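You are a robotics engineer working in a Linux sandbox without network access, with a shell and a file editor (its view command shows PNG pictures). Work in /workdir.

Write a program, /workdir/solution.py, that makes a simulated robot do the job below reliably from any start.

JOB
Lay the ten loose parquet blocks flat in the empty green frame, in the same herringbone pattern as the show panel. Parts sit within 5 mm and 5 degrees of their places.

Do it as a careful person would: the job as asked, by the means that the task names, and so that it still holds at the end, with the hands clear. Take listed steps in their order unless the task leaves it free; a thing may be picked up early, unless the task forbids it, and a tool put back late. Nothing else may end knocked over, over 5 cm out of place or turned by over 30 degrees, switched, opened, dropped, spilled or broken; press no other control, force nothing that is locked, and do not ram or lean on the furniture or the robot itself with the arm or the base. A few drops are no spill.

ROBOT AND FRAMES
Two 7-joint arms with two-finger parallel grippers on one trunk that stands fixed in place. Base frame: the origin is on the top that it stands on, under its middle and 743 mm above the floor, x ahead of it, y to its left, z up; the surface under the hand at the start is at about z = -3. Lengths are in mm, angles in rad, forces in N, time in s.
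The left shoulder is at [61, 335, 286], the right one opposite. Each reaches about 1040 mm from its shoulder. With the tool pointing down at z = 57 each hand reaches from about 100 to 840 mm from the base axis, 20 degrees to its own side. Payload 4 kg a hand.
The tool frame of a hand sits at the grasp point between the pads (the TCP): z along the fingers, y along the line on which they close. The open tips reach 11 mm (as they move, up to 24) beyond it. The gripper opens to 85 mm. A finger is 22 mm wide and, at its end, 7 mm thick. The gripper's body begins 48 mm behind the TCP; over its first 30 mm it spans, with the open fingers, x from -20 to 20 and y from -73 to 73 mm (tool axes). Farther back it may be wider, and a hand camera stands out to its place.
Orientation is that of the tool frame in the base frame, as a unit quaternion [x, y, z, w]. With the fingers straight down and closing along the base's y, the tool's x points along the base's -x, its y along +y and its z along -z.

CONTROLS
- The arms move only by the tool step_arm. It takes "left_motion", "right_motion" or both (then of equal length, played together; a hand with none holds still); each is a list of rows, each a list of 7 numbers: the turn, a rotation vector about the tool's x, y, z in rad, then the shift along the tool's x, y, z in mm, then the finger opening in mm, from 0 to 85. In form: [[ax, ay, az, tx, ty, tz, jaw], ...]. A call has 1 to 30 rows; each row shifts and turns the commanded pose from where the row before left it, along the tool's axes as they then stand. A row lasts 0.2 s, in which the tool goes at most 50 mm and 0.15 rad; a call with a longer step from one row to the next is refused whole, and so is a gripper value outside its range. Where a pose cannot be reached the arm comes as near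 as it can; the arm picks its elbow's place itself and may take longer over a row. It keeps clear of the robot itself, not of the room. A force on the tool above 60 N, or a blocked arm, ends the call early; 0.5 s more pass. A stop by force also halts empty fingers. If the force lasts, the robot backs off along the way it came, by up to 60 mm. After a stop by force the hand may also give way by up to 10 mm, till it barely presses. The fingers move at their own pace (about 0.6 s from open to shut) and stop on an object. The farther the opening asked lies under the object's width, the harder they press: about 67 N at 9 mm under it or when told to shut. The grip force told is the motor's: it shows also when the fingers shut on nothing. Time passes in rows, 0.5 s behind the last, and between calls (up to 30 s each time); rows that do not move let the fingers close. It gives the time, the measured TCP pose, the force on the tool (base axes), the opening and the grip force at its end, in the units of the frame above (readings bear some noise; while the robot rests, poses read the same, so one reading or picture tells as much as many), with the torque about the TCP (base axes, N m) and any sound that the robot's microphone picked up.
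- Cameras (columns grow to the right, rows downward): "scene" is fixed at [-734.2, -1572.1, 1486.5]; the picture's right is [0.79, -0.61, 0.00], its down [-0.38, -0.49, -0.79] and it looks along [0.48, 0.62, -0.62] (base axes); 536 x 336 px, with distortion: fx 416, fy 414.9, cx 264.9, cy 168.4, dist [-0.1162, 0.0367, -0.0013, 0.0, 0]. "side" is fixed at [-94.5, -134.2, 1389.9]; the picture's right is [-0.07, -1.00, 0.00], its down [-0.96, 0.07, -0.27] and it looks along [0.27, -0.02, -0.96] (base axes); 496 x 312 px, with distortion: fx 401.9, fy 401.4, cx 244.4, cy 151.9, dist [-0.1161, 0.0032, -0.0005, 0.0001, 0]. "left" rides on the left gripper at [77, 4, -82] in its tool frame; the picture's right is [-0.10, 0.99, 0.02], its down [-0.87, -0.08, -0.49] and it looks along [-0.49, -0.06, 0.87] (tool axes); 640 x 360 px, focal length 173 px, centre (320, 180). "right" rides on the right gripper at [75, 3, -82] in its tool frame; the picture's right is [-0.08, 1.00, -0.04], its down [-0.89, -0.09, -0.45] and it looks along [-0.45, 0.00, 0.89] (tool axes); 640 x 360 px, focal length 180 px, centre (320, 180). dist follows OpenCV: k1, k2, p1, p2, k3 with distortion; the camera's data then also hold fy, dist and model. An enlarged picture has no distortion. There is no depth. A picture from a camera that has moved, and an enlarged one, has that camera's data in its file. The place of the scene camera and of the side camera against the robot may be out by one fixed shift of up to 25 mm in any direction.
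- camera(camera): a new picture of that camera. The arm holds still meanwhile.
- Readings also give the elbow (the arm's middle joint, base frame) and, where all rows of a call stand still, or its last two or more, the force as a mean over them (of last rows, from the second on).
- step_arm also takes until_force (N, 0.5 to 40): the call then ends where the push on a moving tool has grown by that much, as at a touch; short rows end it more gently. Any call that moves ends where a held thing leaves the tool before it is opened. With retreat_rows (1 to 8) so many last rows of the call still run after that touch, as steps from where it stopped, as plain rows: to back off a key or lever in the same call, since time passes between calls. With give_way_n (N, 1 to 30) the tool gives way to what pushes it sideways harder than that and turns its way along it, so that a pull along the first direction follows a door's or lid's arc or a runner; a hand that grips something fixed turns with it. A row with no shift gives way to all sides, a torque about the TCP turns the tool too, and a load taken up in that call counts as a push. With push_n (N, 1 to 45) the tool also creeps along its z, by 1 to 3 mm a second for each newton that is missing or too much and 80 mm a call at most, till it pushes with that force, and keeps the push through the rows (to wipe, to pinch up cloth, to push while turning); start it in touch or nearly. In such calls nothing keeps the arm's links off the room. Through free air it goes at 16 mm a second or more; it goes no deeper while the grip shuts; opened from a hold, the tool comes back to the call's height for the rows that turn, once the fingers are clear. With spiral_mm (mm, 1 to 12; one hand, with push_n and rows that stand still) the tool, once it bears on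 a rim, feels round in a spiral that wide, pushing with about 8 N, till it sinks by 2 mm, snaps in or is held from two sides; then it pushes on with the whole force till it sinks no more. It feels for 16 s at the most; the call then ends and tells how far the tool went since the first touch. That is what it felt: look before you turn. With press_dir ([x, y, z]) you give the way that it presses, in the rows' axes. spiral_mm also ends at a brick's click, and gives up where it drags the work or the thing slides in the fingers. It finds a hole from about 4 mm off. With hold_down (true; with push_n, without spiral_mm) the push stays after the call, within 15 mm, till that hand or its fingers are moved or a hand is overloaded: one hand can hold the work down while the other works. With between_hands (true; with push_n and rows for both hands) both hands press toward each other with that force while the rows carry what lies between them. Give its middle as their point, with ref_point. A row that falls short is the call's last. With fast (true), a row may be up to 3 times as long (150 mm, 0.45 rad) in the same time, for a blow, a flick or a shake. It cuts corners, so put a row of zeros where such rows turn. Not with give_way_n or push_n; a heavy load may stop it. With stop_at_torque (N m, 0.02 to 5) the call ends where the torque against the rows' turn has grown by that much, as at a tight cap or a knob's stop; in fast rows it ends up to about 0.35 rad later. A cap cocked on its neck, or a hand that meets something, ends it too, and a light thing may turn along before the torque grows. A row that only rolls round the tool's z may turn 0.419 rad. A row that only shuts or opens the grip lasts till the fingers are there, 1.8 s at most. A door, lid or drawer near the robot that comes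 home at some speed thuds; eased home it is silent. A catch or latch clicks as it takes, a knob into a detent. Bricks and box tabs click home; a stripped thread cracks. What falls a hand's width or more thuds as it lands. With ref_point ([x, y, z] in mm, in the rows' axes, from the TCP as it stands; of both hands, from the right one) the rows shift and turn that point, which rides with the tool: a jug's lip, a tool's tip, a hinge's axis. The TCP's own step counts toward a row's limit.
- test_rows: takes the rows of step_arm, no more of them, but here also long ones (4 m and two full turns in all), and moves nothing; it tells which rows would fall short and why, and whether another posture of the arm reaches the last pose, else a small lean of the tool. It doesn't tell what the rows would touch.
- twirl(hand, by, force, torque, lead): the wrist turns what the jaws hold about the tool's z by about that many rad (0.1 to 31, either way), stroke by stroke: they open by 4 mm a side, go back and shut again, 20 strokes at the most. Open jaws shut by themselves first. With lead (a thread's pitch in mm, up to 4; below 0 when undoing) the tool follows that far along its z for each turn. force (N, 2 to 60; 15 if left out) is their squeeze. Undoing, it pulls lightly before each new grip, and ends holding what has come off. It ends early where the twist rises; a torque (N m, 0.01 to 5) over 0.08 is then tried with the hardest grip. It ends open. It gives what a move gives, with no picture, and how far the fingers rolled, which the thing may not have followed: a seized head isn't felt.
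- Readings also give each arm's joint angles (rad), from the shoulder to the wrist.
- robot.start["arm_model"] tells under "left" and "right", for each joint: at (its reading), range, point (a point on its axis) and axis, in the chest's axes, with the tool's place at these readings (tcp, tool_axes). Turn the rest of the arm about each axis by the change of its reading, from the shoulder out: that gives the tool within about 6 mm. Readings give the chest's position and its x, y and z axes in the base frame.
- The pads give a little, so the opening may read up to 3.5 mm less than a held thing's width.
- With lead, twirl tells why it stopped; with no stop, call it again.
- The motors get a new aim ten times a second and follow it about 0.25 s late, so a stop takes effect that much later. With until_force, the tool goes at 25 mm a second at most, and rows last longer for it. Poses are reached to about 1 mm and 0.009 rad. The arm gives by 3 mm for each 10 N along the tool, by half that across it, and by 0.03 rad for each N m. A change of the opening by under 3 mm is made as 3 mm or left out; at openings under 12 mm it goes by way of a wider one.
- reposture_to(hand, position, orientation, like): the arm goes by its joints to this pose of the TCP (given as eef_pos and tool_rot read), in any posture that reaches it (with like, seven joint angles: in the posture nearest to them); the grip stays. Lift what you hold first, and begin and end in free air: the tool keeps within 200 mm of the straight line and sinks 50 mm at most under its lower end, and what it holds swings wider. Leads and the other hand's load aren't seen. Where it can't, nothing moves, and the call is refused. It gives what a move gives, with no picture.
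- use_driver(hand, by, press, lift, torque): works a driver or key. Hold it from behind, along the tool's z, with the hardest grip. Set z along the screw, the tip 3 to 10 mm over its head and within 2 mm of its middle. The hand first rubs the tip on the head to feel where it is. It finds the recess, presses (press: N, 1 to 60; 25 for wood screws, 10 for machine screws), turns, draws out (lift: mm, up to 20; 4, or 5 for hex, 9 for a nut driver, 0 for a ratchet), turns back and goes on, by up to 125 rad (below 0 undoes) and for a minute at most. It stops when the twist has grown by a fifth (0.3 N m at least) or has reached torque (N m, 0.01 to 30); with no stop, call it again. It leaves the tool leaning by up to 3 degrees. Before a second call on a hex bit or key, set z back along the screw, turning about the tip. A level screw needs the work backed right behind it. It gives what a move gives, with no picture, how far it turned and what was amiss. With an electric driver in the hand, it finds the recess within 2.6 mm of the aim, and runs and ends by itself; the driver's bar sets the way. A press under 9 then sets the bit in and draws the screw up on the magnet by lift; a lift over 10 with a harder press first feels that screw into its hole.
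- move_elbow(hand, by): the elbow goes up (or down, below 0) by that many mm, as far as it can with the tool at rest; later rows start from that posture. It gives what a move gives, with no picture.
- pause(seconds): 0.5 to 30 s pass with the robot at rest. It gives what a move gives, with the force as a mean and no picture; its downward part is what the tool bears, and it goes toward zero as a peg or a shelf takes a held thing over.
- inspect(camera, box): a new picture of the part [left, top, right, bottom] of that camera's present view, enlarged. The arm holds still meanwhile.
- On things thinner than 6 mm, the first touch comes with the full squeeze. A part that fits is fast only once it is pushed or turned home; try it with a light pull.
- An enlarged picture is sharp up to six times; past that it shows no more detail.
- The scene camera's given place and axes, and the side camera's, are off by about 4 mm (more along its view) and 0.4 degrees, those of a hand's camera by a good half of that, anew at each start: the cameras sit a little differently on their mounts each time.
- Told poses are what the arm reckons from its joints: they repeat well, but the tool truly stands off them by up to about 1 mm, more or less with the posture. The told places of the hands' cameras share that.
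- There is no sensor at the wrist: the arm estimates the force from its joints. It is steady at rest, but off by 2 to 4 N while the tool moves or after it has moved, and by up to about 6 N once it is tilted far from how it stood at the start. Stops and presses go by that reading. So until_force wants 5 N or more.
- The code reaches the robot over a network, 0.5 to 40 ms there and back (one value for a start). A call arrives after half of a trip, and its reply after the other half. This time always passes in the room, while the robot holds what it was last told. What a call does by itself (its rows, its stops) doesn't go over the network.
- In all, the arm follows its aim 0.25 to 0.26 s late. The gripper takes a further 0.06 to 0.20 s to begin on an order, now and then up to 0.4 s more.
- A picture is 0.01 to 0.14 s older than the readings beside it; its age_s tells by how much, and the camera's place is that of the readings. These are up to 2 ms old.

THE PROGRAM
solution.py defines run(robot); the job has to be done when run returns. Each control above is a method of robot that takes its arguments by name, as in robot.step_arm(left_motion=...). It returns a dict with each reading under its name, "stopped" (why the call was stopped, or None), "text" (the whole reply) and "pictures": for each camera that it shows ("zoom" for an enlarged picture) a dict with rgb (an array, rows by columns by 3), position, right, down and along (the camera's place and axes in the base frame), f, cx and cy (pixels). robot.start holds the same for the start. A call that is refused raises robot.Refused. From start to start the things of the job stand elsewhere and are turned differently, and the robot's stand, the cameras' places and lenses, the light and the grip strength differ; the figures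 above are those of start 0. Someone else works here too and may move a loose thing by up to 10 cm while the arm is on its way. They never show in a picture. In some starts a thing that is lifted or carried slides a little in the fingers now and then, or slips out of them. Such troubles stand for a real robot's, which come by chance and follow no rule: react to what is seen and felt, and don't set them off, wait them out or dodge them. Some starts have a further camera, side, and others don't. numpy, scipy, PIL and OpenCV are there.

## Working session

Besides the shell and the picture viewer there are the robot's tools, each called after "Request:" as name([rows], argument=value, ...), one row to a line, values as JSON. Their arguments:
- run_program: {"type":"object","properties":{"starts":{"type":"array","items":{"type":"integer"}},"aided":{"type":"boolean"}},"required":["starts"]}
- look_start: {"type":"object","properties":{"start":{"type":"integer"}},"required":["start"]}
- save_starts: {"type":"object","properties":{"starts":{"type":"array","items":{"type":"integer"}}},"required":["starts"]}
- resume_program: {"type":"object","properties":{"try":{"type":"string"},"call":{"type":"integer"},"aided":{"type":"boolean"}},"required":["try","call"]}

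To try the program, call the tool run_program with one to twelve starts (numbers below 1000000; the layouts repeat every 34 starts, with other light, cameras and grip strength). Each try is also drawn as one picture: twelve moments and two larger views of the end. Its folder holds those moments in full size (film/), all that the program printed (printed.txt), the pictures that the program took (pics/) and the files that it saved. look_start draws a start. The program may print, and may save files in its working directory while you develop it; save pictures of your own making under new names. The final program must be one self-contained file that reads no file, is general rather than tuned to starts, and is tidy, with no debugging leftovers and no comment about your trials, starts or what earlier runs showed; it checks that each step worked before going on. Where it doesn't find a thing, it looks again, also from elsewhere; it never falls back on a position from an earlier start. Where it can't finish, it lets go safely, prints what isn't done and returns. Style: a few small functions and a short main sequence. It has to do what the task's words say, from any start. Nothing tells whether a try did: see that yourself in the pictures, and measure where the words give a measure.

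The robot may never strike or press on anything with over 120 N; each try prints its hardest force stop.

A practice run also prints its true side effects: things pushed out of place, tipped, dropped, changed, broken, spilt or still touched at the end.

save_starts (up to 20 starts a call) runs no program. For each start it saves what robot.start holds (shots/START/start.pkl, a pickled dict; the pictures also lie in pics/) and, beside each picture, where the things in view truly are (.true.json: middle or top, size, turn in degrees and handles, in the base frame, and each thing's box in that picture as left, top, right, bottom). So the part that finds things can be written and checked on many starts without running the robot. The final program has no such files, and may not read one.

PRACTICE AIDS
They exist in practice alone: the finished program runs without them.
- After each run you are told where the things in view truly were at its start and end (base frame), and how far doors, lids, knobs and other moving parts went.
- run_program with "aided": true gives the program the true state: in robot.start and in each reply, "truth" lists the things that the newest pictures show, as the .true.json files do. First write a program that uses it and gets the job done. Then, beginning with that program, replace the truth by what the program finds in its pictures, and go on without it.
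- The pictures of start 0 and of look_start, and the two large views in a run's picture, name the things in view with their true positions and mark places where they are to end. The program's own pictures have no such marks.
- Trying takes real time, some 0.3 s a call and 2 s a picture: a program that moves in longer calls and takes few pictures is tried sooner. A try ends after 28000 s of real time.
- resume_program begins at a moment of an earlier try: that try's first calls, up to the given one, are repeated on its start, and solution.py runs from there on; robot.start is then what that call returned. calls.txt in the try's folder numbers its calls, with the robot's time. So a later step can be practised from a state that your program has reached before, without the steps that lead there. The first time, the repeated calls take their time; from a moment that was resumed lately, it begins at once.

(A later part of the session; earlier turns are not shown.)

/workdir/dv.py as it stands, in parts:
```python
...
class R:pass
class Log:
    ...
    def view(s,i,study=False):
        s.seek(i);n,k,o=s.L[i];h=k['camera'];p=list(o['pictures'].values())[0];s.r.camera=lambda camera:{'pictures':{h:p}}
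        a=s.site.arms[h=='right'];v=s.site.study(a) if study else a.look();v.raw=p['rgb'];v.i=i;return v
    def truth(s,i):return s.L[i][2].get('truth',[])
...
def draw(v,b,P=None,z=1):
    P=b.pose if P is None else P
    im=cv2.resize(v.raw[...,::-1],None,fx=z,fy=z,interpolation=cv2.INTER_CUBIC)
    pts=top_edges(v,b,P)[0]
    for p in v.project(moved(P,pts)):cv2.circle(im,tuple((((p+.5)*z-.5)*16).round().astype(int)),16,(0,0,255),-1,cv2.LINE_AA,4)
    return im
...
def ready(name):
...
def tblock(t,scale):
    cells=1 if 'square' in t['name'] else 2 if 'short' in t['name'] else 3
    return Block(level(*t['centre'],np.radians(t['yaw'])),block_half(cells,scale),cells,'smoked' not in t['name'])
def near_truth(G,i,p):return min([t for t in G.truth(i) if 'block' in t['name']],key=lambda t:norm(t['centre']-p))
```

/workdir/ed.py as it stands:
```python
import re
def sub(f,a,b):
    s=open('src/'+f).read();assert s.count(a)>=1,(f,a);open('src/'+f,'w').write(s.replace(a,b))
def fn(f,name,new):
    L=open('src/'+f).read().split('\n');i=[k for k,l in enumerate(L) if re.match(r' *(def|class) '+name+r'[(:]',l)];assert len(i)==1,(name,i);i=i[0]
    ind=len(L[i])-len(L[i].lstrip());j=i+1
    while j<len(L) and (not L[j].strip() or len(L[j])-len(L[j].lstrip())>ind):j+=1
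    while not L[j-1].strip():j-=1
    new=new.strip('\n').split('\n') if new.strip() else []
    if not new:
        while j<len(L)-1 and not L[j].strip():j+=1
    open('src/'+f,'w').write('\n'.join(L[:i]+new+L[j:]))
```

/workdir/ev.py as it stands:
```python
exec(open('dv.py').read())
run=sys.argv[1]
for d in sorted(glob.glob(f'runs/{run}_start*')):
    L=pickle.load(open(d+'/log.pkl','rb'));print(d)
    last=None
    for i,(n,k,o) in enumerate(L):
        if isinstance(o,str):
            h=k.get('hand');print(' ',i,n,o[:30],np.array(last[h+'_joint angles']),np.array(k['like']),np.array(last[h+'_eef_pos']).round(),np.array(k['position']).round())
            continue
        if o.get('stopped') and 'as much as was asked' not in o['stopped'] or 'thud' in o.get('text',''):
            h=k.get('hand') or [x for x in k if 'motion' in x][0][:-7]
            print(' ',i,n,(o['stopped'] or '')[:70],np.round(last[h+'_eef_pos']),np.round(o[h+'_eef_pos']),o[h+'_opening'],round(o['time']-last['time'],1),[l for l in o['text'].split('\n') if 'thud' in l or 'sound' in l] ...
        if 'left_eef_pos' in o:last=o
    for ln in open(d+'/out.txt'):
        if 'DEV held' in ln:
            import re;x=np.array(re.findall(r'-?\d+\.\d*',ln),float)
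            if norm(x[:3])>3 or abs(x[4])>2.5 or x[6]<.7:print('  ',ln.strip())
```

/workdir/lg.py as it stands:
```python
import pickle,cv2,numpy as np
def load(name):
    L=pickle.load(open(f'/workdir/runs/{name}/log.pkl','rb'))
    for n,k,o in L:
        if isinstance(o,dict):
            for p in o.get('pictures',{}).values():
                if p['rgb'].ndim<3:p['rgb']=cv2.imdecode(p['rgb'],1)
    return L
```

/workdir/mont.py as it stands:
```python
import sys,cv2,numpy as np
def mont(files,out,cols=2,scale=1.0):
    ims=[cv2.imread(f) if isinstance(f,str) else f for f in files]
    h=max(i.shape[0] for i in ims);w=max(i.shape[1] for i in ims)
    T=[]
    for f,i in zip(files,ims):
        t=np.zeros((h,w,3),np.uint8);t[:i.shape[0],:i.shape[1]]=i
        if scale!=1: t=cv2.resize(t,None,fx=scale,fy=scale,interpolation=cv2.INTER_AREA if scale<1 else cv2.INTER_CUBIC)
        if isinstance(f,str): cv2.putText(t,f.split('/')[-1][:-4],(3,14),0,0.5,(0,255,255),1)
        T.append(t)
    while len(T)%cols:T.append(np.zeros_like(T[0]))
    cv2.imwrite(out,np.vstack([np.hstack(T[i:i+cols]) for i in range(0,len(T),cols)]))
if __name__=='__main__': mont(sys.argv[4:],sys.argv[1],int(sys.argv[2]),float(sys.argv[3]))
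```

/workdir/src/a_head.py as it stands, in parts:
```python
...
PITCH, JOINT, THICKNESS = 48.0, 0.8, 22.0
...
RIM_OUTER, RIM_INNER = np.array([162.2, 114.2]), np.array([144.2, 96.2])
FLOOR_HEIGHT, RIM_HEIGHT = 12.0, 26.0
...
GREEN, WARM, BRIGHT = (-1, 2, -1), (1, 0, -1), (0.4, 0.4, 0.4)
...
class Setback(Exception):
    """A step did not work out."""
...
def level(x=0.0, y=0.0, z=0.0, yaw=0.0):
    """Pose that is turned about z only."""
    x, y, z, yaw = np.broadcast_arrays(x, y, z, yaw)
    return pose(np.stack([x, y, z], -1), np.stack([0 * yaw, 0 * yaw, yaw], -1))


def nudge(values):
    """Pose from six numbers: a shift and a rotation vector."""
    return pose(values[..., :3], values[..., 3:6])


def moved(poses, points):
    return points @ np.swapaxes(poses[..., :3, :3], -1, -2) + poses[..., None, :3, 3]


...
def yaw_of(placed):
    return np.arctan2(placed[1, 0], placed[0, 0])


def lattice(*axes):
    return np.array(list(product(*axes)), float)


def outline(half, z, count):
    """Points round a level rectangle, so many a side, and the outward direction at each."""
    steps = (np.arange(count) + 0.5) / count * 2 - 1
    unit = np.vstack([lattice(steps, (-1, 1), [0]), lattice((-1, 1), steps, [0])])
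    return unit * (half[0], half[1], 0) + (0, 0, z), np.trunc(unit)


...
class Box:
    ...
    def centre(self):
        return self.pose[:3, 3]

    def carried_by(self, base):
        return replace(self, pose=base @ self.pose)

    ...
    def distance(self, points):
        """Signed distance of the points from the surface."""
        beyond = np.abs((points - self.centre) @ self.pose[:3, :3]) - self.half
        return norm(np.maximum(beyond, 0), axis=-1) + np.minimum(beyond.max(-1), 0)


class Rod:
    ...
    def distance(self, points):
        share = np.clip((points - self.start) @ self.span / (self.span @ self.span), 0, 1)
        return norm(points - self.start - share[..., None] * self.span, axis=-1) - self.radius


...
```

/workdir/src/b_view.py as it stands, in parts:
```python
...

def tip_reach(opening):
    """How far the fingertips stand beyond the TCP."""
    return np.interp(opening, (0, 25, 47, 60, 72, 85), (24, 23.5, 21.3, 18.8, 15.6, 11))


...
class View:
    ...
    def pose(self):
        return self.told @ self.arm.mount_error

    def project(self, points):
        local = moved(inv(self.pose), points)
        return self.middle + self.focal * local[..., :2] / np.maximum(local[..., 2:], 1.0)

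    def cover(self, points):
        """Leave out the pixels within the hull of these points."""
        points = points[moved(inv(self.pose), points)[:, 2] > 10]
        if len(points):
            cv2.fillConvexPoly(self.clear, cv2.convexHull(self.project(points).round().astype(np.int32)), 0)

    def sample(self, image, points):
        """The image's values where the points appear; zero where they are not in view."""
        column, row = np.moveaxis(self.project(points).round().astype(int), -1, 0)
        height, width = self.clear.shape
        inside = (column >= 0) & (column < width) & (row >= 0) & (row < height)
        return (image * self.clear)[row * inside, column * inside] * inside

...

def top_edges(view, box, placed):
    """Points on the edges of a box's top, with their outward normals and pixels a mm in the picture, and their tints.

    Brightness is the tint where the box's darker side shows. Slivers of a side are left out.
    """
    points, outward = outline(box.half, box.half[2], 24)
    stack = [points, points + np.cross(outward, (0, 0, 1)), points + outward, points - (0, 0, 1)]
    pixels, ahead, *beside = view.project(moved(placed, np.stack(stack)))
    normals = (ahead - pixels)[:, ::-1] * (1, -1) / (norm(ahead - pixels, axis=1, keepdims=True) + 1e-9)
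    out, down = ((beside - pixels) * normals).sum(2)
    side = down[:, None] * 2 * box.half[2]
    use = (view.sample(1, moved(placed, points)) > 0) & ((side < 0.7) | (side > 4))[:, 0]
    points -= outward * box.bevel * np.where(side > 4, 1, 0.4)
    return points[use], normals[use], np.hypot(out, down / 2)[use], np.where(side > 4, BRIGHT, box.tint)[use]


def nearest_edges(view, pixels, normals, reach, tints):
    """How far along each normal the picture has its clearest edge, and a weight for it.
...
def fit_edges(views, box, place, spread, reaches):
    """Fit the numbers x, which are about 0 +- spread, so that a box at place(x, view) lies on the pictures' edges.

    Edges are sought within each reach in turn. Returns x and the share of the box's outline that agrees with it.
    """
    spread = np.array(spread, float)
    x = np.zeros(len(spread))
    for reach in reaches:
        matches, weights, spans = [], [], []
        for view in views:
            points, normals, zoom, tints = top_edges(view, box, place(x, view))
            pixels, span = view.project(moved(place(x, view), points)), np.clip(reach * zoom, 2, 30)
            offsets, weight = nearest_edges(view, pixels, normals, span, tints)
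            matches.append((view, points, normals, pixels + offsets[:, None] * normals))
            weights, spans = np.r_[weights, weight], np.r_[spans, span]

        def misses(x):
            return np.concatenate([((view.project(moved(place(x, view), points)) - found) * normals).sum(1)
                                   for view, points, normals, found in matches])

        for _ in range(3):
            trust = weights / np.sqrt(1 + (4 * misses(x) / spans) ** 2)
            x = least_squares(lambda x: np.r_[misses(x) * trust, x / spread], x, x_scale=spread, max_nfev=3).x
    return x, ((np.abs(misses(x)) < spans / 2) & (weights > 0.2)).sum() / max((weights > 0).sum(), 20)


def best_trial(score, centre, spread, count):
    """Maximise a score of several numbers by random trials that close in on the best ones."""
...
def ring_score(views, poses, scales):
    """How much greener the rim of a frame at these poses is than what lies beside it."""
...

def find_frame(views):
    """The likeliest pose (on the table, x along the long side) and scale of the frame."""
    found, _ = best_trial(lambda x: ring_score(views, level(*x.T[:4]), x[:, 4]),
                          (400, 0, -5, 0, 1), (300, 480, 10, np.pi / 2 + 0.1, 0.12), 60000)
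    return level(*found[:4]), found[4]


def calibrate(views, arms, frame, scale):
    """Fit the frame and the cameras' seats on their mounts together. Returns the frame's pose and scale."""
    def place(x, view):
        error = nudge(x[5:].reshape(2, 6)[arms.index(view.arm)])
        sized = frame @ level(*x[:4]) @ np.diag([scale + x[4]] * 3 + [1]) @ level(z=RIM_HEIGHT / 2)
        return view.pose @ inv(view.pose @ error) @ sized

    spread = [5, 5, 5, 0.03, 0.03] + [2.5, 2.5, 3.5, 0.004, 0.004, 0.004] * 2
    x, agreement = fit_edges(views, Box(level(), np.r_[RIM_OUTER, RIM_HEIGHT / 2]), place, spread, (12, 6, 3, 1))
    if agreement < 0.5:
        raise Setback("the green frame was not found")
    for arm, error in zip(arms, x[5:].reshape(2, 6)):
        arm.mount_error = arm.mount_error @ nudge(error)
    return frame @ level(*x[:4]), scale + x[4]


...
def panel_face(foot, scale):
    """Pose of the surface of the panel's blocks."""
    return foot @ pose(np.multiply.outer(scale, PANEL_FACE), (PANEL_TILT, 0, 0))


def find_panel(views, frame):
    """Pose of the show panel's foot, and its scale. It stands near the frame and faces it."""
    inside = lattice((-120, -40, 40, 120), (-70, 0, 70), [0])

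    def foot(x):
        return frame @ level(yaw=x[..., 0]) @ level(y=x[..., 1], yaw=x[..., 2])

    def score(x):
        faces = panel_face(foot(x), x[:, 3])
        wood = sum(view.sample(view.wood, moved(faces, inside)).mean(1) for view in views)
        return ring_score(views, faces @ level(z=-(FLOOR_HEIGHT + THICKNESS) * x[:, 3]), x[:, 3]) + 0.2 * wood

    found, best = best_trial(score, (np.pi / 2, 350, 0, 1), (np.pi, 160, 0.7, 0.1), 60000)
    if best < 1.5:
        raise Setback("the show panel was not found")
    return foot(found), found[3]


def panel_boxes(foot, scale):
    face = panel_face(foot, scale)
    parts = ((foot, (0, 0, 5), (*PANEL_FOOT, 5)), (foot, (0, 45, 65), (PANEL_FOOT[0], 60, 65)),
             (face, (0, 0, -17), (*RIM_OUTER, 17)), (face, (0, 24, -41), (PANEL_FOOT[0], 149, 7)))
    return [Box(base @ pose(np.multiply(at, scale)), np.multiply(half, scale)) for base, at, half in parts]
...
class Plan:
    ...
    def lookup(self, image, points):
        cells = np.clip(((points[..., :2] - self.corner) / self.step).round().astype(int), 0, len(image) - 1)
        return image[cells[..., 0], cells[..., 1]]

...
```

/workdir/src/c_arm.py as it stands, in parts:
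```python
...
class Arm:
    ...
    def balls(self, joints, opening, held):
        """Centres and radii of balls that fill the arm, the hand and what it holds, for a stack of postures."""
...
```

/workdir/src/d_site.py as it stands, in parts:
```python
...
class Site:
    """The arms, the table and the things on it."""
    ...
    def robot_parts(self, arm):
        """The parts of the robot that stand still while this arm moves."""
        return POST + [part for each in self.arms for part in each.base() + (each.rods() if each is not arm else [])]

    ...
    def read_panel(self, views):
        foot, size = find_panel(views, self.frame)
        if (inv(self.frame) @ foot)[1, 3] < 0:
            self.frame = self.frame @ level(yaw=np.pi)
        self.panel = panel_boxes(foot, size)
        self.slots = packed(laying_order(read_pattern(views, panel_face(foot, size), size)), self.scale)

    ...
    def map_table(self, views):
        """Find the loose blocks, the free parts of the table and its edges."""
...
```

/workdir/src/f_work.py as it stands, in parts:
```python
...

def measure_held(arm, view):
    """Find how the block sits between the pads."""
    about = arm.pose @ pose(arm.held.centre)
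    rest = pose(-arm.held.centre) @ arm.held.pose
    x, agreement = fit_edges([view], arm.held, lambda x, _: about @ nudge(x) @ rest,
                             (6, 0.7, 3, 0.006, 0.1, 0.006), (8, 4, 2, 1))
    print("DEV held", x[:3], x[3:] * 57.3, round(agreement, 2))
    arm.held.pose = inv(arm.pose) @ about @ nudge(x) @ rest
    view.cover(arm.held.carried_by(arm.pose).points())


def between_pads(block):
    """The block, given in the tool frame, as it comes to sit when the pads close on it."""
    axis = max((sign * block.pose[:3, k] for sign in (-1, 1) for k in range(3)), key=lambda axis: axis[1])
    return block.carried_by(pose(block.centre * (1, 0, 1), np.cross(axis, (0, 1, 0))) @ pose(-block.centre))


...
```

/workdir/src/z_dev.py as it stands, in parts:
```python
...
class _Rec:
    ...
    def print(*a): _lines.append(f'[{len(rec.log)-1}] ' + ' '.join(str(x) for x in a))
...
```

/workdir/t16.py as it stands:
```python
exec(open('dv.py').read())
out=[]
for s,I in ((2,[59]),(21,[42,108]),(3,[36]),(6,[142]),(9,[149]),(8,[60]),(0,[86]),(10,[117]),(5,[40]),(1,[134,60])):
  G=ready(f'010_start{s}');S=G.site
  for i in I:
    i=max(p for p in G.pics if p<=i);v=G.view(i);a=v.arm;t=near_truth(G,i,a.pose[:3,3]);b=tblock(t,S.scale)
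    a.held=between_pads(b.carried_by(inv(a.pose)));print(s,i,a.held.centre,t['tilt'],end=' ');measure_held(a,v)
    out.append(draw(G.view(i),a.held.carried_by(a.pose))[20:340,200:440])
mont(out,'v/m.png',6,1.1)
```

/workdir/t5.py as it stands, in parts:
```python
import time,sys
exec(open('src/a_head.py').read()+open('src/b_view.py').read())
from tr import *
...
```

View /workdir/v/m.png

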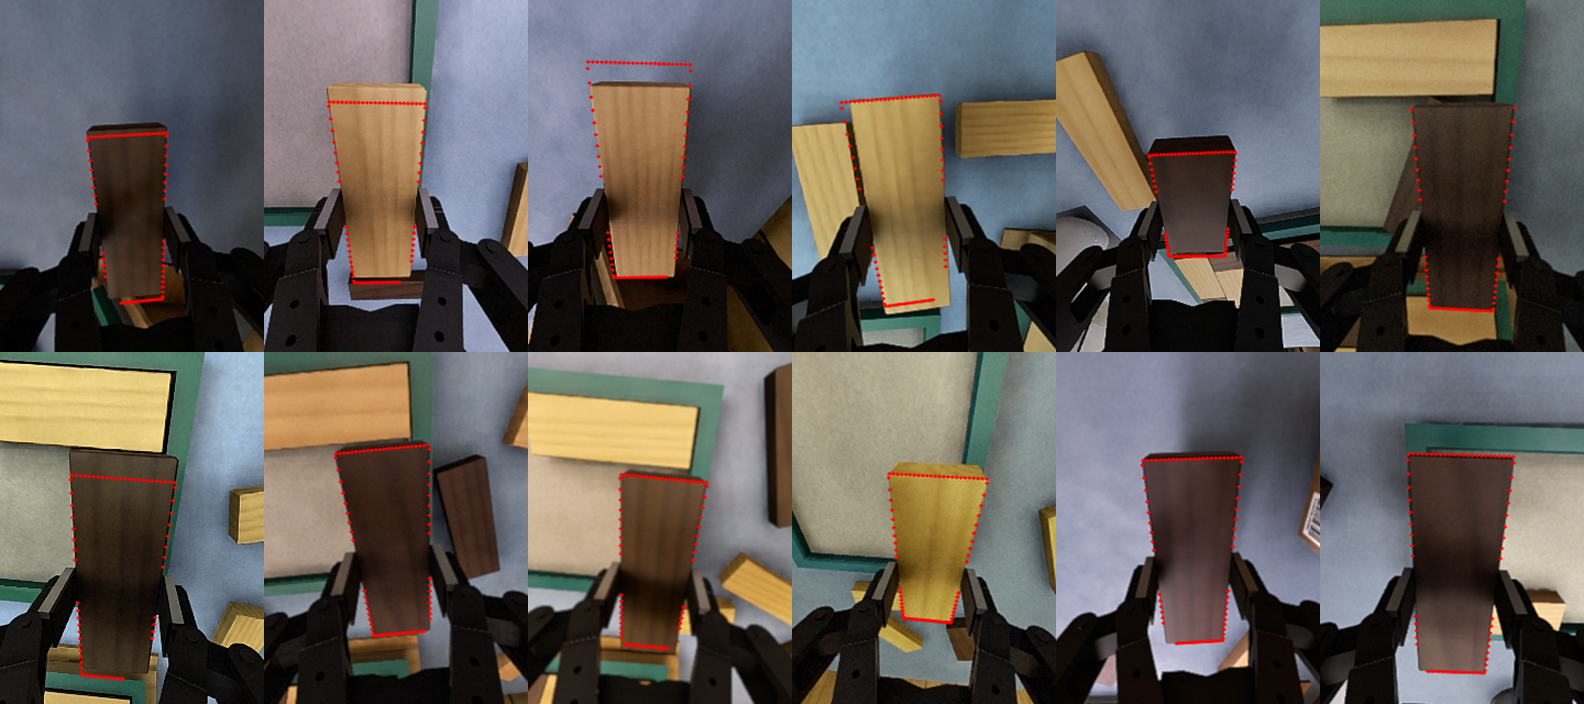

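```bash
cd /workdir
cat > t17.py <<'E'
exec(open('dv.py').read())
rows=[]
for d in sorted(glob.glob('runs/010_start*')):
    L=pickle.load(open(d+'/log.pkl','rb'));r=R();r.start=L[0][2];S=Site(r);last=r.start
    for i,(n,k,o) in enumerate(L):
        if n=='reposture_to':
            for a in S.arms:a.reading=last
            a=S.arms[k['hand']=='right'];J=np.linspace(a.joints,k['like'],12);c,rad=a.balls(J,a.opening,None)
            D=np.array([t.distance(c)-rad for t in S.robot_parts(a)]);w=np.unravel_index(D.argmin(),D.shape)
            rows.append((round(D.min()),d[14:],i,k['hand'],[int(x) for x in w],isinstance(o,str)))
            if isinstance(o,str):print(rows[-1],D.min((0,2)).round(),[b.joints for b in S.arms if b is not a],a.opening)
        if isinstance(o,dict) and 'left_eef_pos' in o:last=o
for r in sorted(rows)[:25]:print(r)
E
python3 t17.py; grep -n -E "pick|aside|lay|Trying" runs/010_start1/out.txt | sed -n 3,12p; grep -E "pick|aside|lay|Trying" runs/010_start21/out.txt | tail -8
```

```text
(2, '0', 181, 'left', [5, 11, 23], True) [58. 58. 58. 58. 58. 58. 58. 39. 40. 58. 50.  2.] [array([ 0.26, -0.05,  0.05,  0.9 ,  0.  ,  1.9 , -2.1 ])] 85.1
(2, '0', 199, 'left', [5, 11, 10], True) [58. 58. 58. 58. 58. 58. 58. 52. 38. 25. 13.  2.] [array([ 0.24, -0.05,  0.03,  0.91,  0.01,  1.89,  1.09])] 85.1
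(58, '1', 97, 'left', [3, 11, 34], True) [58. 58. 58. 58. 58. 58. 58. 58. 58. 58. 58. 58.] [array([ 0.3 , -0.05,  0.09,  0.9 ,  0.  ,  1.9 ,  2.09])] 49.1
(2, '0', 181, 'left', [5, 11, 23], True)
(2, '0', 199, 'left', [5, 11, 10], True)
(13, '3', 48, 'right', [3, 11, 24], False)
(13, '3', 57, 'right', [3, 0, 23], False)
(18, '0', 198, 'left', [9, 9, 40], False)
(21, '21', 220, 'left', [1, 11, 22], False)
(24, '21', 30, 'right', [7, 2, 40], False)
(24, '21', 230, 'left', [1, 0, 22], False)
(25, '10', 67, 'left', [1, 6, 10], False)
(25, '6', 259, 'right', [5, 0, 40], False)
(25, '8', 66, 'right', [7, 4, 40], False)
(26, '6', 250, 'right', [5, 11, 40], False)
(27, '5', 208, 'right', [5, 1, 40], False)
(27, '6', 203, 'left', [5, 11, 28], False)
(28, '1', 38, 'right', [3, 0, 11], False)
(28, '5', 199, 'right', [5, 10, 40], False)
(29, '1', 29, 'right', [3, 11, 11], False)
(29, '6', 213, 'left', [5, 0, 28], False)
(30, '10', 172, 'right', [3, 10, 26], False)
(30, '10', 219, 'left', [7, 11, 31], False)
(30, '2', 238, 'right', [1, 0, 23], False)
(30, '21', 231, 'left', [1, 0, 13], False)
(30, '5', 69, 'right', [3, 10, 10], False)
(30, '5', 76, 'right', [3, 0, 10], False)
(31, '5', 185, 'right', [1, 0, 23], False)
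11:[51] DEV pick right (3, np.False_) [233.11 307.32   9.3 ] [ 1.72  0.08 -0.66] 1.0 lean [0. 0.] shift 0.0
13:[57] DEV lay [-125.58   23.53   23.95] [0. 0.] tips 14.1
19:[64] Trying again: something is in the way of a block
20:[65] DEV aside [160. 210.]
23:[89] DEV pick left (3, np.False_) [ 534.22 -342.48    9.33] [-0.61  0.88 -0.36] 1.0 lean [-0.51  0.  ] shift 5.0
25:[95] DEV lay [-125.58   23.53   23.95] [1.5 inf] tips 14.1
26:[97] Trying again: the left arm refused: it found no way there; nothing moved
27:[97] DEV aside [520. 510.]
30:[128] DEV pick left (3, np.False_) [519.69 509.09   9.32] [ 2.29 -1.42  1.  ] 0.94 lean [0. 0.] shift 0.0
32:[134] DEV lay [-125.58   23.53   23.95] [1.5 1.5] tips 14.9
[248] DEV pick left (1, np.False_) [170.74   3.48  10.03] [ 1.3   0.53 -0.2 ] 0.99 lean [0. 0.] shift 0.0
[255] DEV lay [-25.42  67.72  22.31] [2.1  2.09] tips 14.3
[272] DEV pick left (3, np.False_) [ 148.26 -138.85   10.03] [-1.94  1.29  0.62] 1.0 lean [0. 0.] shift 0.0
[278] DEV lay [113.51 -23.87  22.31] [2.1  2.09] tips 13.7
[290] Trying again: no block of the kind that comes next is seen within reach
[304] Trying again: no block of the kind that comes next is seen within reach
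[318] Trying again: no block of the kind that comes next is seen within reach
[334] Trying again: no block of the kind that comes next is seen within reach
```

```bash
cd /workdir && python3 - <<'E'
from mont import mont
import glob
f=lambda s:sorted(glob.glob(f'runs/010_start{s}/film/*.png'))[-1]
mont([f(21),f(0),f(5),f(9)],'v/m.png',2,1)
E
```

```text
(no output)
```

View /workdir/v/m.png

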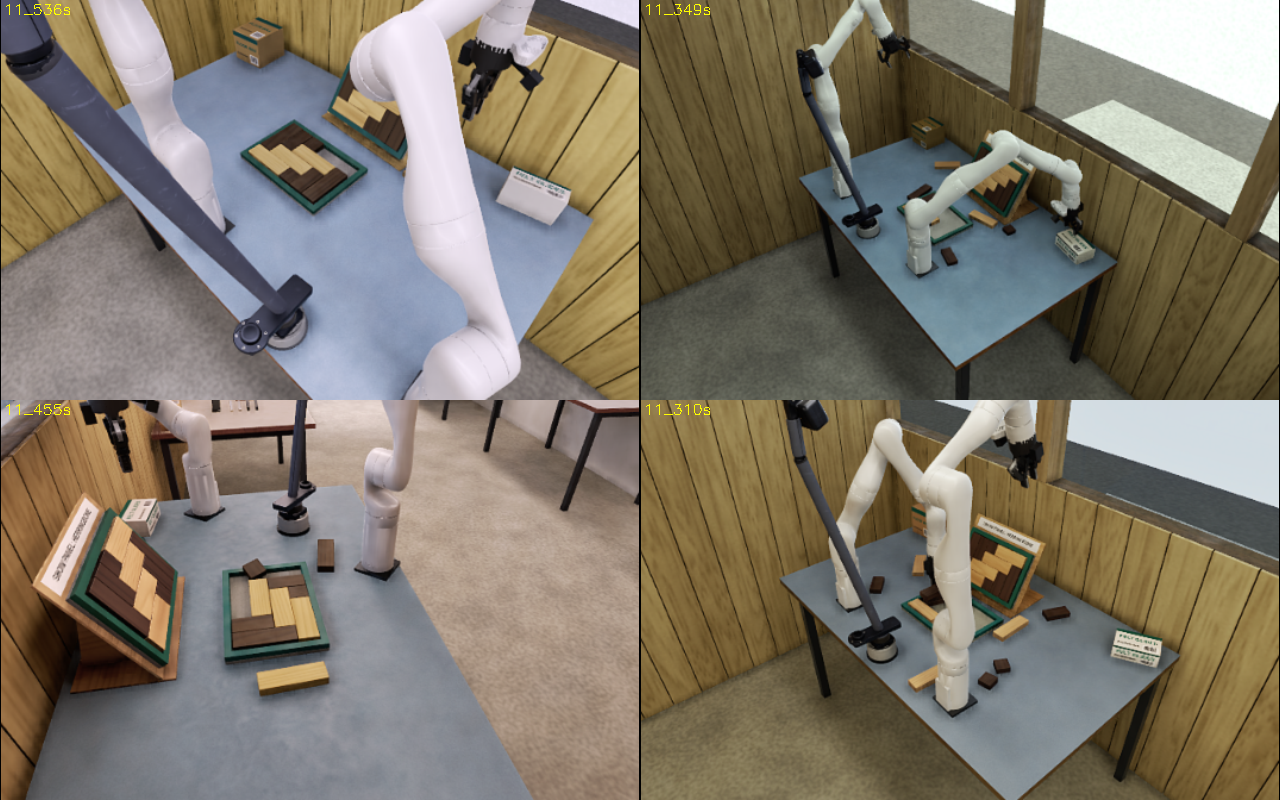

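```bash
cd /workdir && for p in 1:64 5:66 10:83 21:134; do s=${p%:*}; c=${p#*:}; grep -B7 "^\[$c\] Trying" runs/010_start$s/out.txt | sed 's/stopped in row.*got//' | cut -c1-120; done; cat runs/010_*/out.txt | grep "DEV  press" | awk '{print $4}' | sort -n | tr '\n' ' '; grep -h "height error" runs/010_*/out.txt | cut -c22-28 | tr '\n' ' '
cat > t18.py <<'E'
exec(open('dv.py').read())
G=Log('010_start3')
for i in range(85,95):
    n,k,o=G.L[i];print(i,n,o.get('time'),o.get('left_eef_pos'),o.get('left_opening'),o.get('left_force'),o.get('left_grip_force'),[ (t['centre'],t['yaw'],t['tilt']) for t in o.get('truth',[]) if 'long smoked' in t['name']])
E
python3 t18.py
```

```text
[57] DEV held [-0.31 -0.14  0.04] [-0.    0.02  0.13] 0.93
[57] DEV lay [-125.58   23.53   23.95] [0. 0.] tips 14.1
[59] DEV held [-0.21 -0.12 -0.27] [ 0.    0.51 -0.03] 0.96
[61] DEV  shift [10.   10.   17.58] [ 8.76 10.89 18.73] None [-0.4, 0.0, 0.7]
[62] DEV  shift [-0.7  -2.   17.58] [-1.87 -0.66 19.73] None [3.5, 0.4, 2.0]
[63] DEV  shift [-1.57  0.38 17.58] [-2.75  0.59 18.53] None [-0.2, -0.2, -0.4]
[64] DEV  shift [-1.57  0.38  2.5 ] [-2.03  0.43 12.63]  [-0.5, 0.2, 0.1]
[64] Trying again: something is in the way of a block
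[58] DEV held [-0.01  0.02 -0.1 ] [ 0.01  0.76 -0.08] 0.92
[58] DEV lay [-124.76   23.38   23.79] [0.2 inf] tips 14.1
[61] DEV held [ 0.42  0.34 -0.09] [-0.01  0.28  0.08] 0.94
[63] DEV  shift [10.   10.   17.48] [ 8.23  8.82 19.04] None [1.8, -1.4, -2.2]
[64] DEV  shift [-0.7  -2.   17.48] [-1.72 -0.67 18.84] None [2.3, -4.0, -1.2]
[65] DEV  shift [-1.42  0.36 17.48] [-3.14 -0.62 18.94] None [1.3, -1.6, -2.0]
[66] DEV  shift [-1.42  0.36  2.5 ] [-4.28 -0.55 14.44]  [3.4, -0.7, -0.6]
[66] Trying again: something is in the way of a block
[75] DEV held [-0.67  0.73 -0.25] [ 0.03  0.67 -0.01] 0.87
[75] DEV lay [-120.75   22.63   23.03] [0. 0.] tips 13.5
[78] DEV held [-0.05 -0.18 -0.05] [-0.    0.74 -0.01] 0.92
[80] DEV  shift [10.   10.   17.02] [ 8.85 11.26 17.5 ] None [-1.4, -0.6, -1.8]
[81] DEV  shift [-0.7  -2.   17.02] [-2.1  -0.56 17.9 ] None [0.4, -2.9, -0.8]
[82] DEV  shift [-1.8   0.45 17.02] [-2.78  0.95 17.6 ] None [0.3, -1.7, -2.8]
[83] DEV  shift [-1.8   0.45  2.5 ] [-1.08  0.94 10.1 ]  [-3.9, -4.3, -1.7]
[83] Trying again: something is in the way of a block
[119] DEV  press 0.4
[123] DEV pick left (2, np.False_) [256.39  45.58  10.02] [ 0.31  1.36 -0.85] 0.98 lean [0. 0.] shift 0.0
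[129] DEV held [-0.18 -0.2   0.28] [-0.03  0.36  0.11] 0.95
[129] DEV lay [-71.21  44.43  22.31] [2.09 2.97] tips 13.3
[131] DEV held [ 0.28 -0.06  0.17] [-0.02  0.31  0.04] 0.96
[133] DEV  shift [10.   10.   16.58] [ 8.92 10.22 18.06] None [0.6, 1.7, 1.3]
[134] DEV  shift [-0.7  -2.   16.58] [-1.23 -0.36 19.46] None [5.4, -1.9, 2.8]
[134] Trying again: something is in the way of a block
-0.4 -0.2 -0.2 -0.2 -0.2 -0.1 -0.1 -0.1 -0.0 0.0 0.0 0.0 0.0 0.1 0.1 0.1 0.1 0.1 0.2 0.2 0.2 0.2 0.2 0.2 0.2 0.2 0.2 0.2 0.2 0.3 0.3 0.3 0.4 0.4 0.4 0.5 0.5 0.5 0.6 0.6 0.6 0.7 0.7 0.7 0.7 0.7 0.8 0.8 0.8 0.8 0.9 0.9 0.9 1.0 1.0 1.0 1.0 1.0 1.1 1.2 1.2 1.2 1.4 1.5  -0.769  0.4576  -0.126  0.2351  0.7712  -1.107  1.2203  1.0128  -0.375  2.1187 85 reposture_to 137.7 [457.8, 211.0, 85.7] 85.2 [0.2, 0.4, -0.4] 0.1 [([458.0, 211.0, 3.0], -60.0, 0), ([742.0, 98.0, 3.0], -93.0, 0)]
86 step_arm 138.8 [457.8, 211.0, 85.7] 60.5 [0.9, 0.2, -1.0] 0.2 [([458.0, 211.0, 3.0], -60.0, 0), ([742.0, 98.0, 3.0], -93.0, 0)]
87 camera None None None None None [([458.0, 211.0, 3.0], -60.0, 0), ([742.0, 98.0, 3.0], -93.0, 0)]
88 test_rows None None None None None [([458.0, 211.0, 3.0], -60.0, 0), ([742.0, 98.0, 3.0], -93.0, 0)]
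89 step_arm 139.8 [457.7, 208.2, 49.7] 60.5 [0.2, 0.6, -0.6] 0.3 [([468.0, 269.0, 3.0], -61.0, 0), ([742.0, 98.0, 3.0], -93.0, 0)]
90 step_arm 141.3 [459.7, 208.9, 31.8] 60.5 [0.9, 2.3, 6.6] 1.8 [([468.0, 269.0, 3.0], -61.0, 0), ([742.0, 98.0, 3.0], -93.0, 0)]
91 step_arm 143.9 [458.9, 208.3, 31.2] 30.7 [-1.5, -0.2, 2.5] 0.0 [([448.0, 258.0, 3.0], -58.0, 0), ([742.0, 98.0, 3.0], -93.0, 0)]
92 step_arm 144.5 [459.2, 208.4, 52.3] 30.4 [1.1, -0.4, -0.4] 0.0 [([448.0, 258.0, 3.0], -58.0, 0), ([742.0, 98.0, 3.0], -93.0, 0)]
93 step_arm 145.3 [458.5, 208.7, 87.1] 30.4 [0.1, 0.8, -0.5] 0.0 [([448.0, 258.0, 3.0], -58.0, 0), ([742.0, 98.0, 3.0], -93.0, 0)]
94 reposture_to 149.8 [480.0, 99.3, 370.3] 30.4 [0.1, -0.3, -0.3] 0.5 [([448.0, 258.0, 3.0], -58.0, 0), ([742.0, 98.0, 3.0], -93.0, 0)]
```

```bash
cd /workdir && python3 - <<'E'
from ed import *
fn('b_view.py','top_edges','''
def top_edges(view, box, placed):
    """Points on the edges of a box's top, and for each its normal in the picture, pixels a mm, tint and blur.

    Brightness is the tint where the box's darker side shows. A mere sliver of that side blurs the edge.
    """
    points, outward = outline(box.half, box.half[2], 24)
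    stack = [points, points + np.cross(outward, (0, 0, 1)), points + outward, points - (0, 0, 1)]
    pixels, ahead, *beside = view.project(moved(placed, np.stack(stack)))
    normals = (ahead - pixels)[:, ::-1] * (1, -1) / (norm(ahead - pixels, axis=1, keepdims=True) + 1e-9)
    out, down = ((beside - pixels) * normals).sum(2)
    side = down[:, None] * 2 * box.half[2]
    sliver, tints = (side > 0) & (side < 4), np.where(side < 4, box.tint, BRIGHT)
    in_view = view.sample(1, moved(placed, points)) > 0
    points -= outward * box.bevel * np.where(side < 4, 0.4, 1) + sliver * (0, 0, box.half[2])
    return [values[in_view] for values in (points, normals, np.hypot(out, down / 2), tints, 1 + sliver * side / 2)]
''')
sub('b_view.py','points, normals, zoom, tints = top_edges','points, normals, zoom, tints, blur = top_edges')
sub('b_view.py','matches.append((view, points, normals, pixels','matches.append((view, points, normals / blur, pixels')
fn('b_view.py','find_panel','''
def find_panel(views, frame):
    """Pose of the show panel's foot, and its scale. It stands near the frame and faces it."""
    inside = lattice((-120, -40, 40, 120), (-70, 0, 70), [0])

    def foot(x):
        return frame @ level(yaw=x[..., 0]) @ level(y=x[..., 1], yaw=x[..., 2])

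    def back(x):
        return panel_face(foot(x), x[..., 3]) @ level(z=-(FLOOR_HEIGHT + THICKNESS) * x[..., 3])

    def score(x):
        wood = sum(view.sample(view.wood, moved(panel_face(foot(x), x[:, 3]), inside)).mean(1) for view in views)
        return ring_score(views, back(x), x[:, 3]) + 0.2 * wood

    found, best = best_trial(score, (np.pi / 2, 350, 0, 1), (np.pi, 160, 0.7, 0.1), 60000)
    if best < 1.5:
        raise Setback("the show panel was not found")
    found += fit_edges(views, RIM, lambda x, _: rim_pose(back(found + x), found[3] + x[3]),
                       (0.02, 6, 0.03, 0.02), (10, 5, 2))[0]
    return foot(found), found[3]
''')
sub('b_view.py','''def find_frame(views):''','''def rim_pose(frame, scale):
    """What places and sizes RIM for a frame with this pose and scale."""
    return frame @ np.diag([scale] * 3 + [1]) @ RIM.pose


def find_frame(views):''')
sub('b_view.py','''        sized = frame @ level(*x[:4]) @ np.diag([scale + x[4]] * 3 + [1]) @ level(z=RIM_HEIGHT / 2)
        return view.pose @ inv(view.pose @ error) @ sized
''','''        return view.pose @ inv(view.pose @ error) @ rim_pose(frame @ level(*x[:4]), scale + x[4])
''')
sub('b_view.py','Box(level(), np.r_[RIM_OUTER, RIM_HEIGHT / 2]), place','RIM, place')
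sub('b_view.py','''def tip_reach(''','''RIM = Box(level(z=RIM_HEIGHT / 2), np.r_[RIM_OUTER, RIM_HEIGHT / 2])


def tip_reach(''')
fn('f_work.py','measure_held','''
def measure_held(arm, view):
    """Find how the block sits between the pads, also if it has slid. Tells whether it was made out."""
    about = arm.pose @ pose(arm.held.centre)
    rest, best = pose(-arm.held.centre) @ arm.held.pose, 0.55
    for slide in lattice((0, -6, 6, -12, 12), [0], (0, 4), [0], (0, -0.12, 0.12, -0.25, 0.25), [0]):
        x, agreement = fit_edges([view], arm.held, lambda x, _: about @ nudge(slide + x) @ rest,
                                 (3, 0.7, 2, 0.006, 0.05, 0.006), (4, 2, 1))
        if agreement > best + 0.05:
            print("DEV held", (slide + x)[:3], (slide + x)[3:] * 57.3, round(agreement, 2), slide.any())
            best, arm.held.pose = agreement, inv(arm.pose) @ about @ nudge(slide + x) @ rest
        if best > 0.8:
            break
    view.cover(arm.held.carried_by(arm.pose).points())
    return best > 0.55
''')
E
rm -f runs/*/cal.pkl; python3 t16.py
cat > t19.py <<'E'
exec(open('dv.py').read())
fb=fit_box
def fit_box(v,b,*a):
    p,q=fb(v,b,*a)
    if isinstance(b,Block):
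        t=min([t for t in T if 'block' in t['name']],key=lambda t:norm(t['centre']-b.centre))
        ok=tblock(t,1).kind==b.kind and norm(t['centre']-p[:3,3])<9
        ring=S.plan.lookup(S.plan.table,moved(p,outline(b.half+10,0,8)[0])).mean()
        (good if ok else bad).append((q,ring,*p[:2,3].round()))
    return p,q
for d in sorted(glob.glob('runs/010_start*')):
    G=Log(d[5:]);S=G.site;V=[G.view(i,True) for i in G.pics[:12:2]];Z=[G.view(i) for i in G.pics[1:12:2]]
    T=[t for v in V for t in G.truth(v.i)];g=lambda n:[t for t in T if n in t['name']][0]
    S.frame,S.scale=find_frame(V)
    for W in (V,Z):S.frame,S.scale=calibrate(W,S.arms,S.frame,S.scale)
    S.read_panel(V);P=S.panel[0];good=[];bad=[];S.map_table(V)
    print(d[14:],S.frame[:3,3]-[*g('frame')['centre'][:2],g('frame')['foot_top_z'][0]],round(S.scale*324.4-g('frame')['size'][0],1),'panel',P.centre[:2]-g('panel')['centre'][:2],round((np.degrees(yaw_of(P.pose))-g('panel')['yaw']+180)%360-180,1),round(P.half[0]*2-g('panel')['size'][0],1),len(good),np.min(good,0)[:2],np.array(bad).tolist() and np.array(bad))
E
python3 t19.py
```

```text
2 59 [-0.81  0.   24.8 ] 0 DEV held [ 0.6  -0.44  0.88] [-0.01 -0.26  0.01] 0.85 False
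21 42 [-1.02  0.   23.99] 1 DEV held [1.11 0.08 0.77] [ 0.05 -1.78 -0.21] 0.9 False
21 108 [ 0.43  0.   23.3 ] 0 DEV held [ 0.08 -0.22  3.14] [-0.04 -0.73 -0.04] 0.94 False
3 36 [-3.55  0.   26.18] 0 DEV held [-0.77  0.28 -0.46] [ 0.    1.15 -0.02] 0.94 False
6 142 [ 3.18  0.   24.52] 0 DEV held [-0.63 -0.47  1.37] [-0.03 -0.39 -0.05] 0.87 False
9 149 [-0.07  0.   23.91] 1 DEV held [ 0.36 -0.04  2.06] [ 0.   -0.17 -0.16] 0.95 False
8 60 [-0.45  0.   27.01] 0 DEV held [ 1.59  0.08 -0.93] [0.01 0.47 0.05] 0.71 False
DEV held [-1.14  0.32 -2.9 ] [ 0.01 -2.7  -0.14] 0.78 True
0 86 [-1.2   0.   28.52] 0 DEV held [ 0.38 -0.2  -0.9 ] [-0.   -0.12  0.18] 0.74 False
DEV held [ 0.29 -0.1  -1.31] [ 0.02 -1.54 -0.03] 0.86 True
10 117 [-1.28  0.   24.3 ] 0 DEV held [ 1.31  0.64 -0.86] [0.02 1.58 0.31] 0.68 False
DEV held [ 0.9   0.73 -1.82] [0.02 0.17 0.2 ] 0.77 True
DEV held [ 0.8   0.77 -1.87] [ 0.01 -0.05  0.15] 0.86 True
5 40 [ 4.13  0.   31.47] 4 DEV held [ 0.5  -0.02 -0.  ] [-0.04  3.24  0.11] 0.96 False
1 134 [-2.2  0.  23.8] 0 DEV held [-0.55  0.38  0.73] [-0.01  0.31  0.08] 0.93 False
1 59 [-0.47  0.   23.8 ] 0 DEV held [ 0.55 -0.26  0.61] [-0.03  0.11  0.1 ] 0.99 False
0 [ 0.04  0.65 -0.14] -0.5 panel [-3.76  0.93] 0.4 -1.3 10 [0.89 0.78] [[   0.5     0.53  665.   -606.  ]]
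1 [ 0.34  0.46 -1.01] -0.3 panel [-3.31  1.91] 0.1 0.4 10 [0.95 0.62] []
10 [-0.3   1.25 -0.1 ] 1.8 panel [0.08 1.4 ] 0.5 3.0 10 [0.91 0.66] []
2 [-0.17  0.05 -0.25] -1.2 panel [-5.04  0.64] 0.5 -1.7 10 [0.98 0.62] [[   0.53    0.44  747.   -495.  ]]
21 [ 0.03 -1.3  -0.93] -1.2 panel [-3.4   1.73] 0.8 1.6 10 [0.92 0.28] []
3 [0.85 1.01 0.94] 0.2 panel [6.07 0.49] -0.7 9.8 10 [0.96 0.62] []
5 [ 0.85  0.35 -1.35] 0.4 panel [-0.78  1.8 ] -0.2 1.2 10 [0.89 0.56] []
6 [-0.99  0.62 -1.13] 0.6 panel [-3.59  0.02] -0.2 1.4 10 [0.97 0.56] []
8 [0.38 1.46 0.71] 0.9 panel [-1.81  2.13] 0.1 3.2 10 [0.8  0.56] []
9 [ 0.45 -0.92 -1.29] -0.9 panel [-3.74 -1.88] 0.2 -0.8 10 [0.97 0.69] []
```

```bash
cd /workdir && cat > t20.py <<'E'
exec(open('dv.py').read())
res={}
for d in sorted(glob.glob('runs/010_start*')):
    G=ready(d[5:]);S=G.site
    for ln in open(d+'/out.txt'):
        m=re.match(r'\[(\d+)\] DEV (held)',ln)
        if not m:continue
        i=int(m[1]);v=G.view(i);a=v.arm;t=near_truth(G,i,a.pose[:3,3]);b=tblock(t,S.scale)
        a.held=between_pads(b.carried_by(inv(a.pose)));about=a.pose@pose(a.held.centre);rest=pose(-a.held.centre)@a.held.pose
        for k,sp in enumerate([(3,.7,2,.006,.05,.006),(1.5,.3,1,.002,.01,.002),(1,.3,.5,.002,.005,.002)]):
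            x,q=fit_edges([v],a.held,lambda x,_:about@nudge(x)@rest,sp,(4,2,1));P=about@nudge(x)@rest
            res.setdefault(k,[]).append((x[0],x[2],np.degrees(np.arccos(P[2,2]))-t['tilt'],q,t['tilt'],b.cells))
for k,r in res.items():
    r=np.array(r)
    for c in (1,2,3):
        s=r[r[:,5]==c];print(k,c,len(s),s[:,:3].mean(0),s[:,:3].std(0),abs(s[:,:3]).max(0),np.sort(s[:,3])[:5])
    print(r[r[:,4]>=2][:,[4,2]].T)
E
python3 t20.py
```

```text
0 1 25 [0.51 0.97 0.31] [0.79 0.88 0.8 ] [2.27 3.17 1.61] [0.75 0.78 0.78 0.8  0.81]
0 2 29 [-0.04  1.01  0.05] [0.63 1.37 0.94] [1.73 3.32 2.8 ] [0.72 0.77 0.78 0.8  0.84]
0 3 111 [0.24 0.61 0.25] [0.76 1.5  0.69] [2.06 3.9  3.  ] [0.68 0.71 0.73 0.74 0.74]
[[ 2.    3.    2.   10.    4.    2.    3.    2.    3.    2.    2.  ]
 [-1.84 -2.58 -0.01 -3.   -0.75 -1.27 -2.8  -1.46 -0.41 -0.01 -0.43]]
1 1 25 [ 0.78  0.61 -0.05] [0.82 0.85 0.72] [2.61 2.81 1.71] [0.64 0.68 0.75 0.76 0.77]
1 2 29 [ 0.07  0.89 -0.18] [0.74 1.17 0.91] [1.68 3.05 2.98] [0.73 0.73 0.8  0.8  0.81]
1 3 111 [ 0.19  0.59 -0.05] [0.74 1.29 1.04] [2.18 3.21 9.55] [0.46 0.56 0.67 0.69 0.7 ]
[[ 2.    3.    2.   10.    4.    2.    3.    2.    3.    2.    2.  ]
 [-1.89 -2.88 -0.47 -9.55 -1.55 -1.58 -2.98 -1.71 -1.71 -1.35 -1.67]]
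2 1 25 [ 0.93  0.32 -0.22] [0.96 0.39 0.69] [2.99 1.1  1.81] [0.44 0.51 0.54 0.64 0.75]
2 2 29 [ 0.25  0.51 -0.26] [0.88 0.77 0.93] [1.99 1.72 2.98] [0.53 0.57 0.57 0.76 0.78]
2 3 111 [ 0.2   0.32 -0.15] [0.79 0.81 1.12] [2.32 2.43 9.9 ] [0.42 0.56 0.57 0.59 0.6 ]
[[ 2.    3.    2.   10.    4.    2.    3.    2.    3.    2.    2.  ]
 [-1.9  -2.91 -1.81 -9.9  -3.7  -1.78 -2.98 -1.81 -2.49 -1.77 -1.71]]
```

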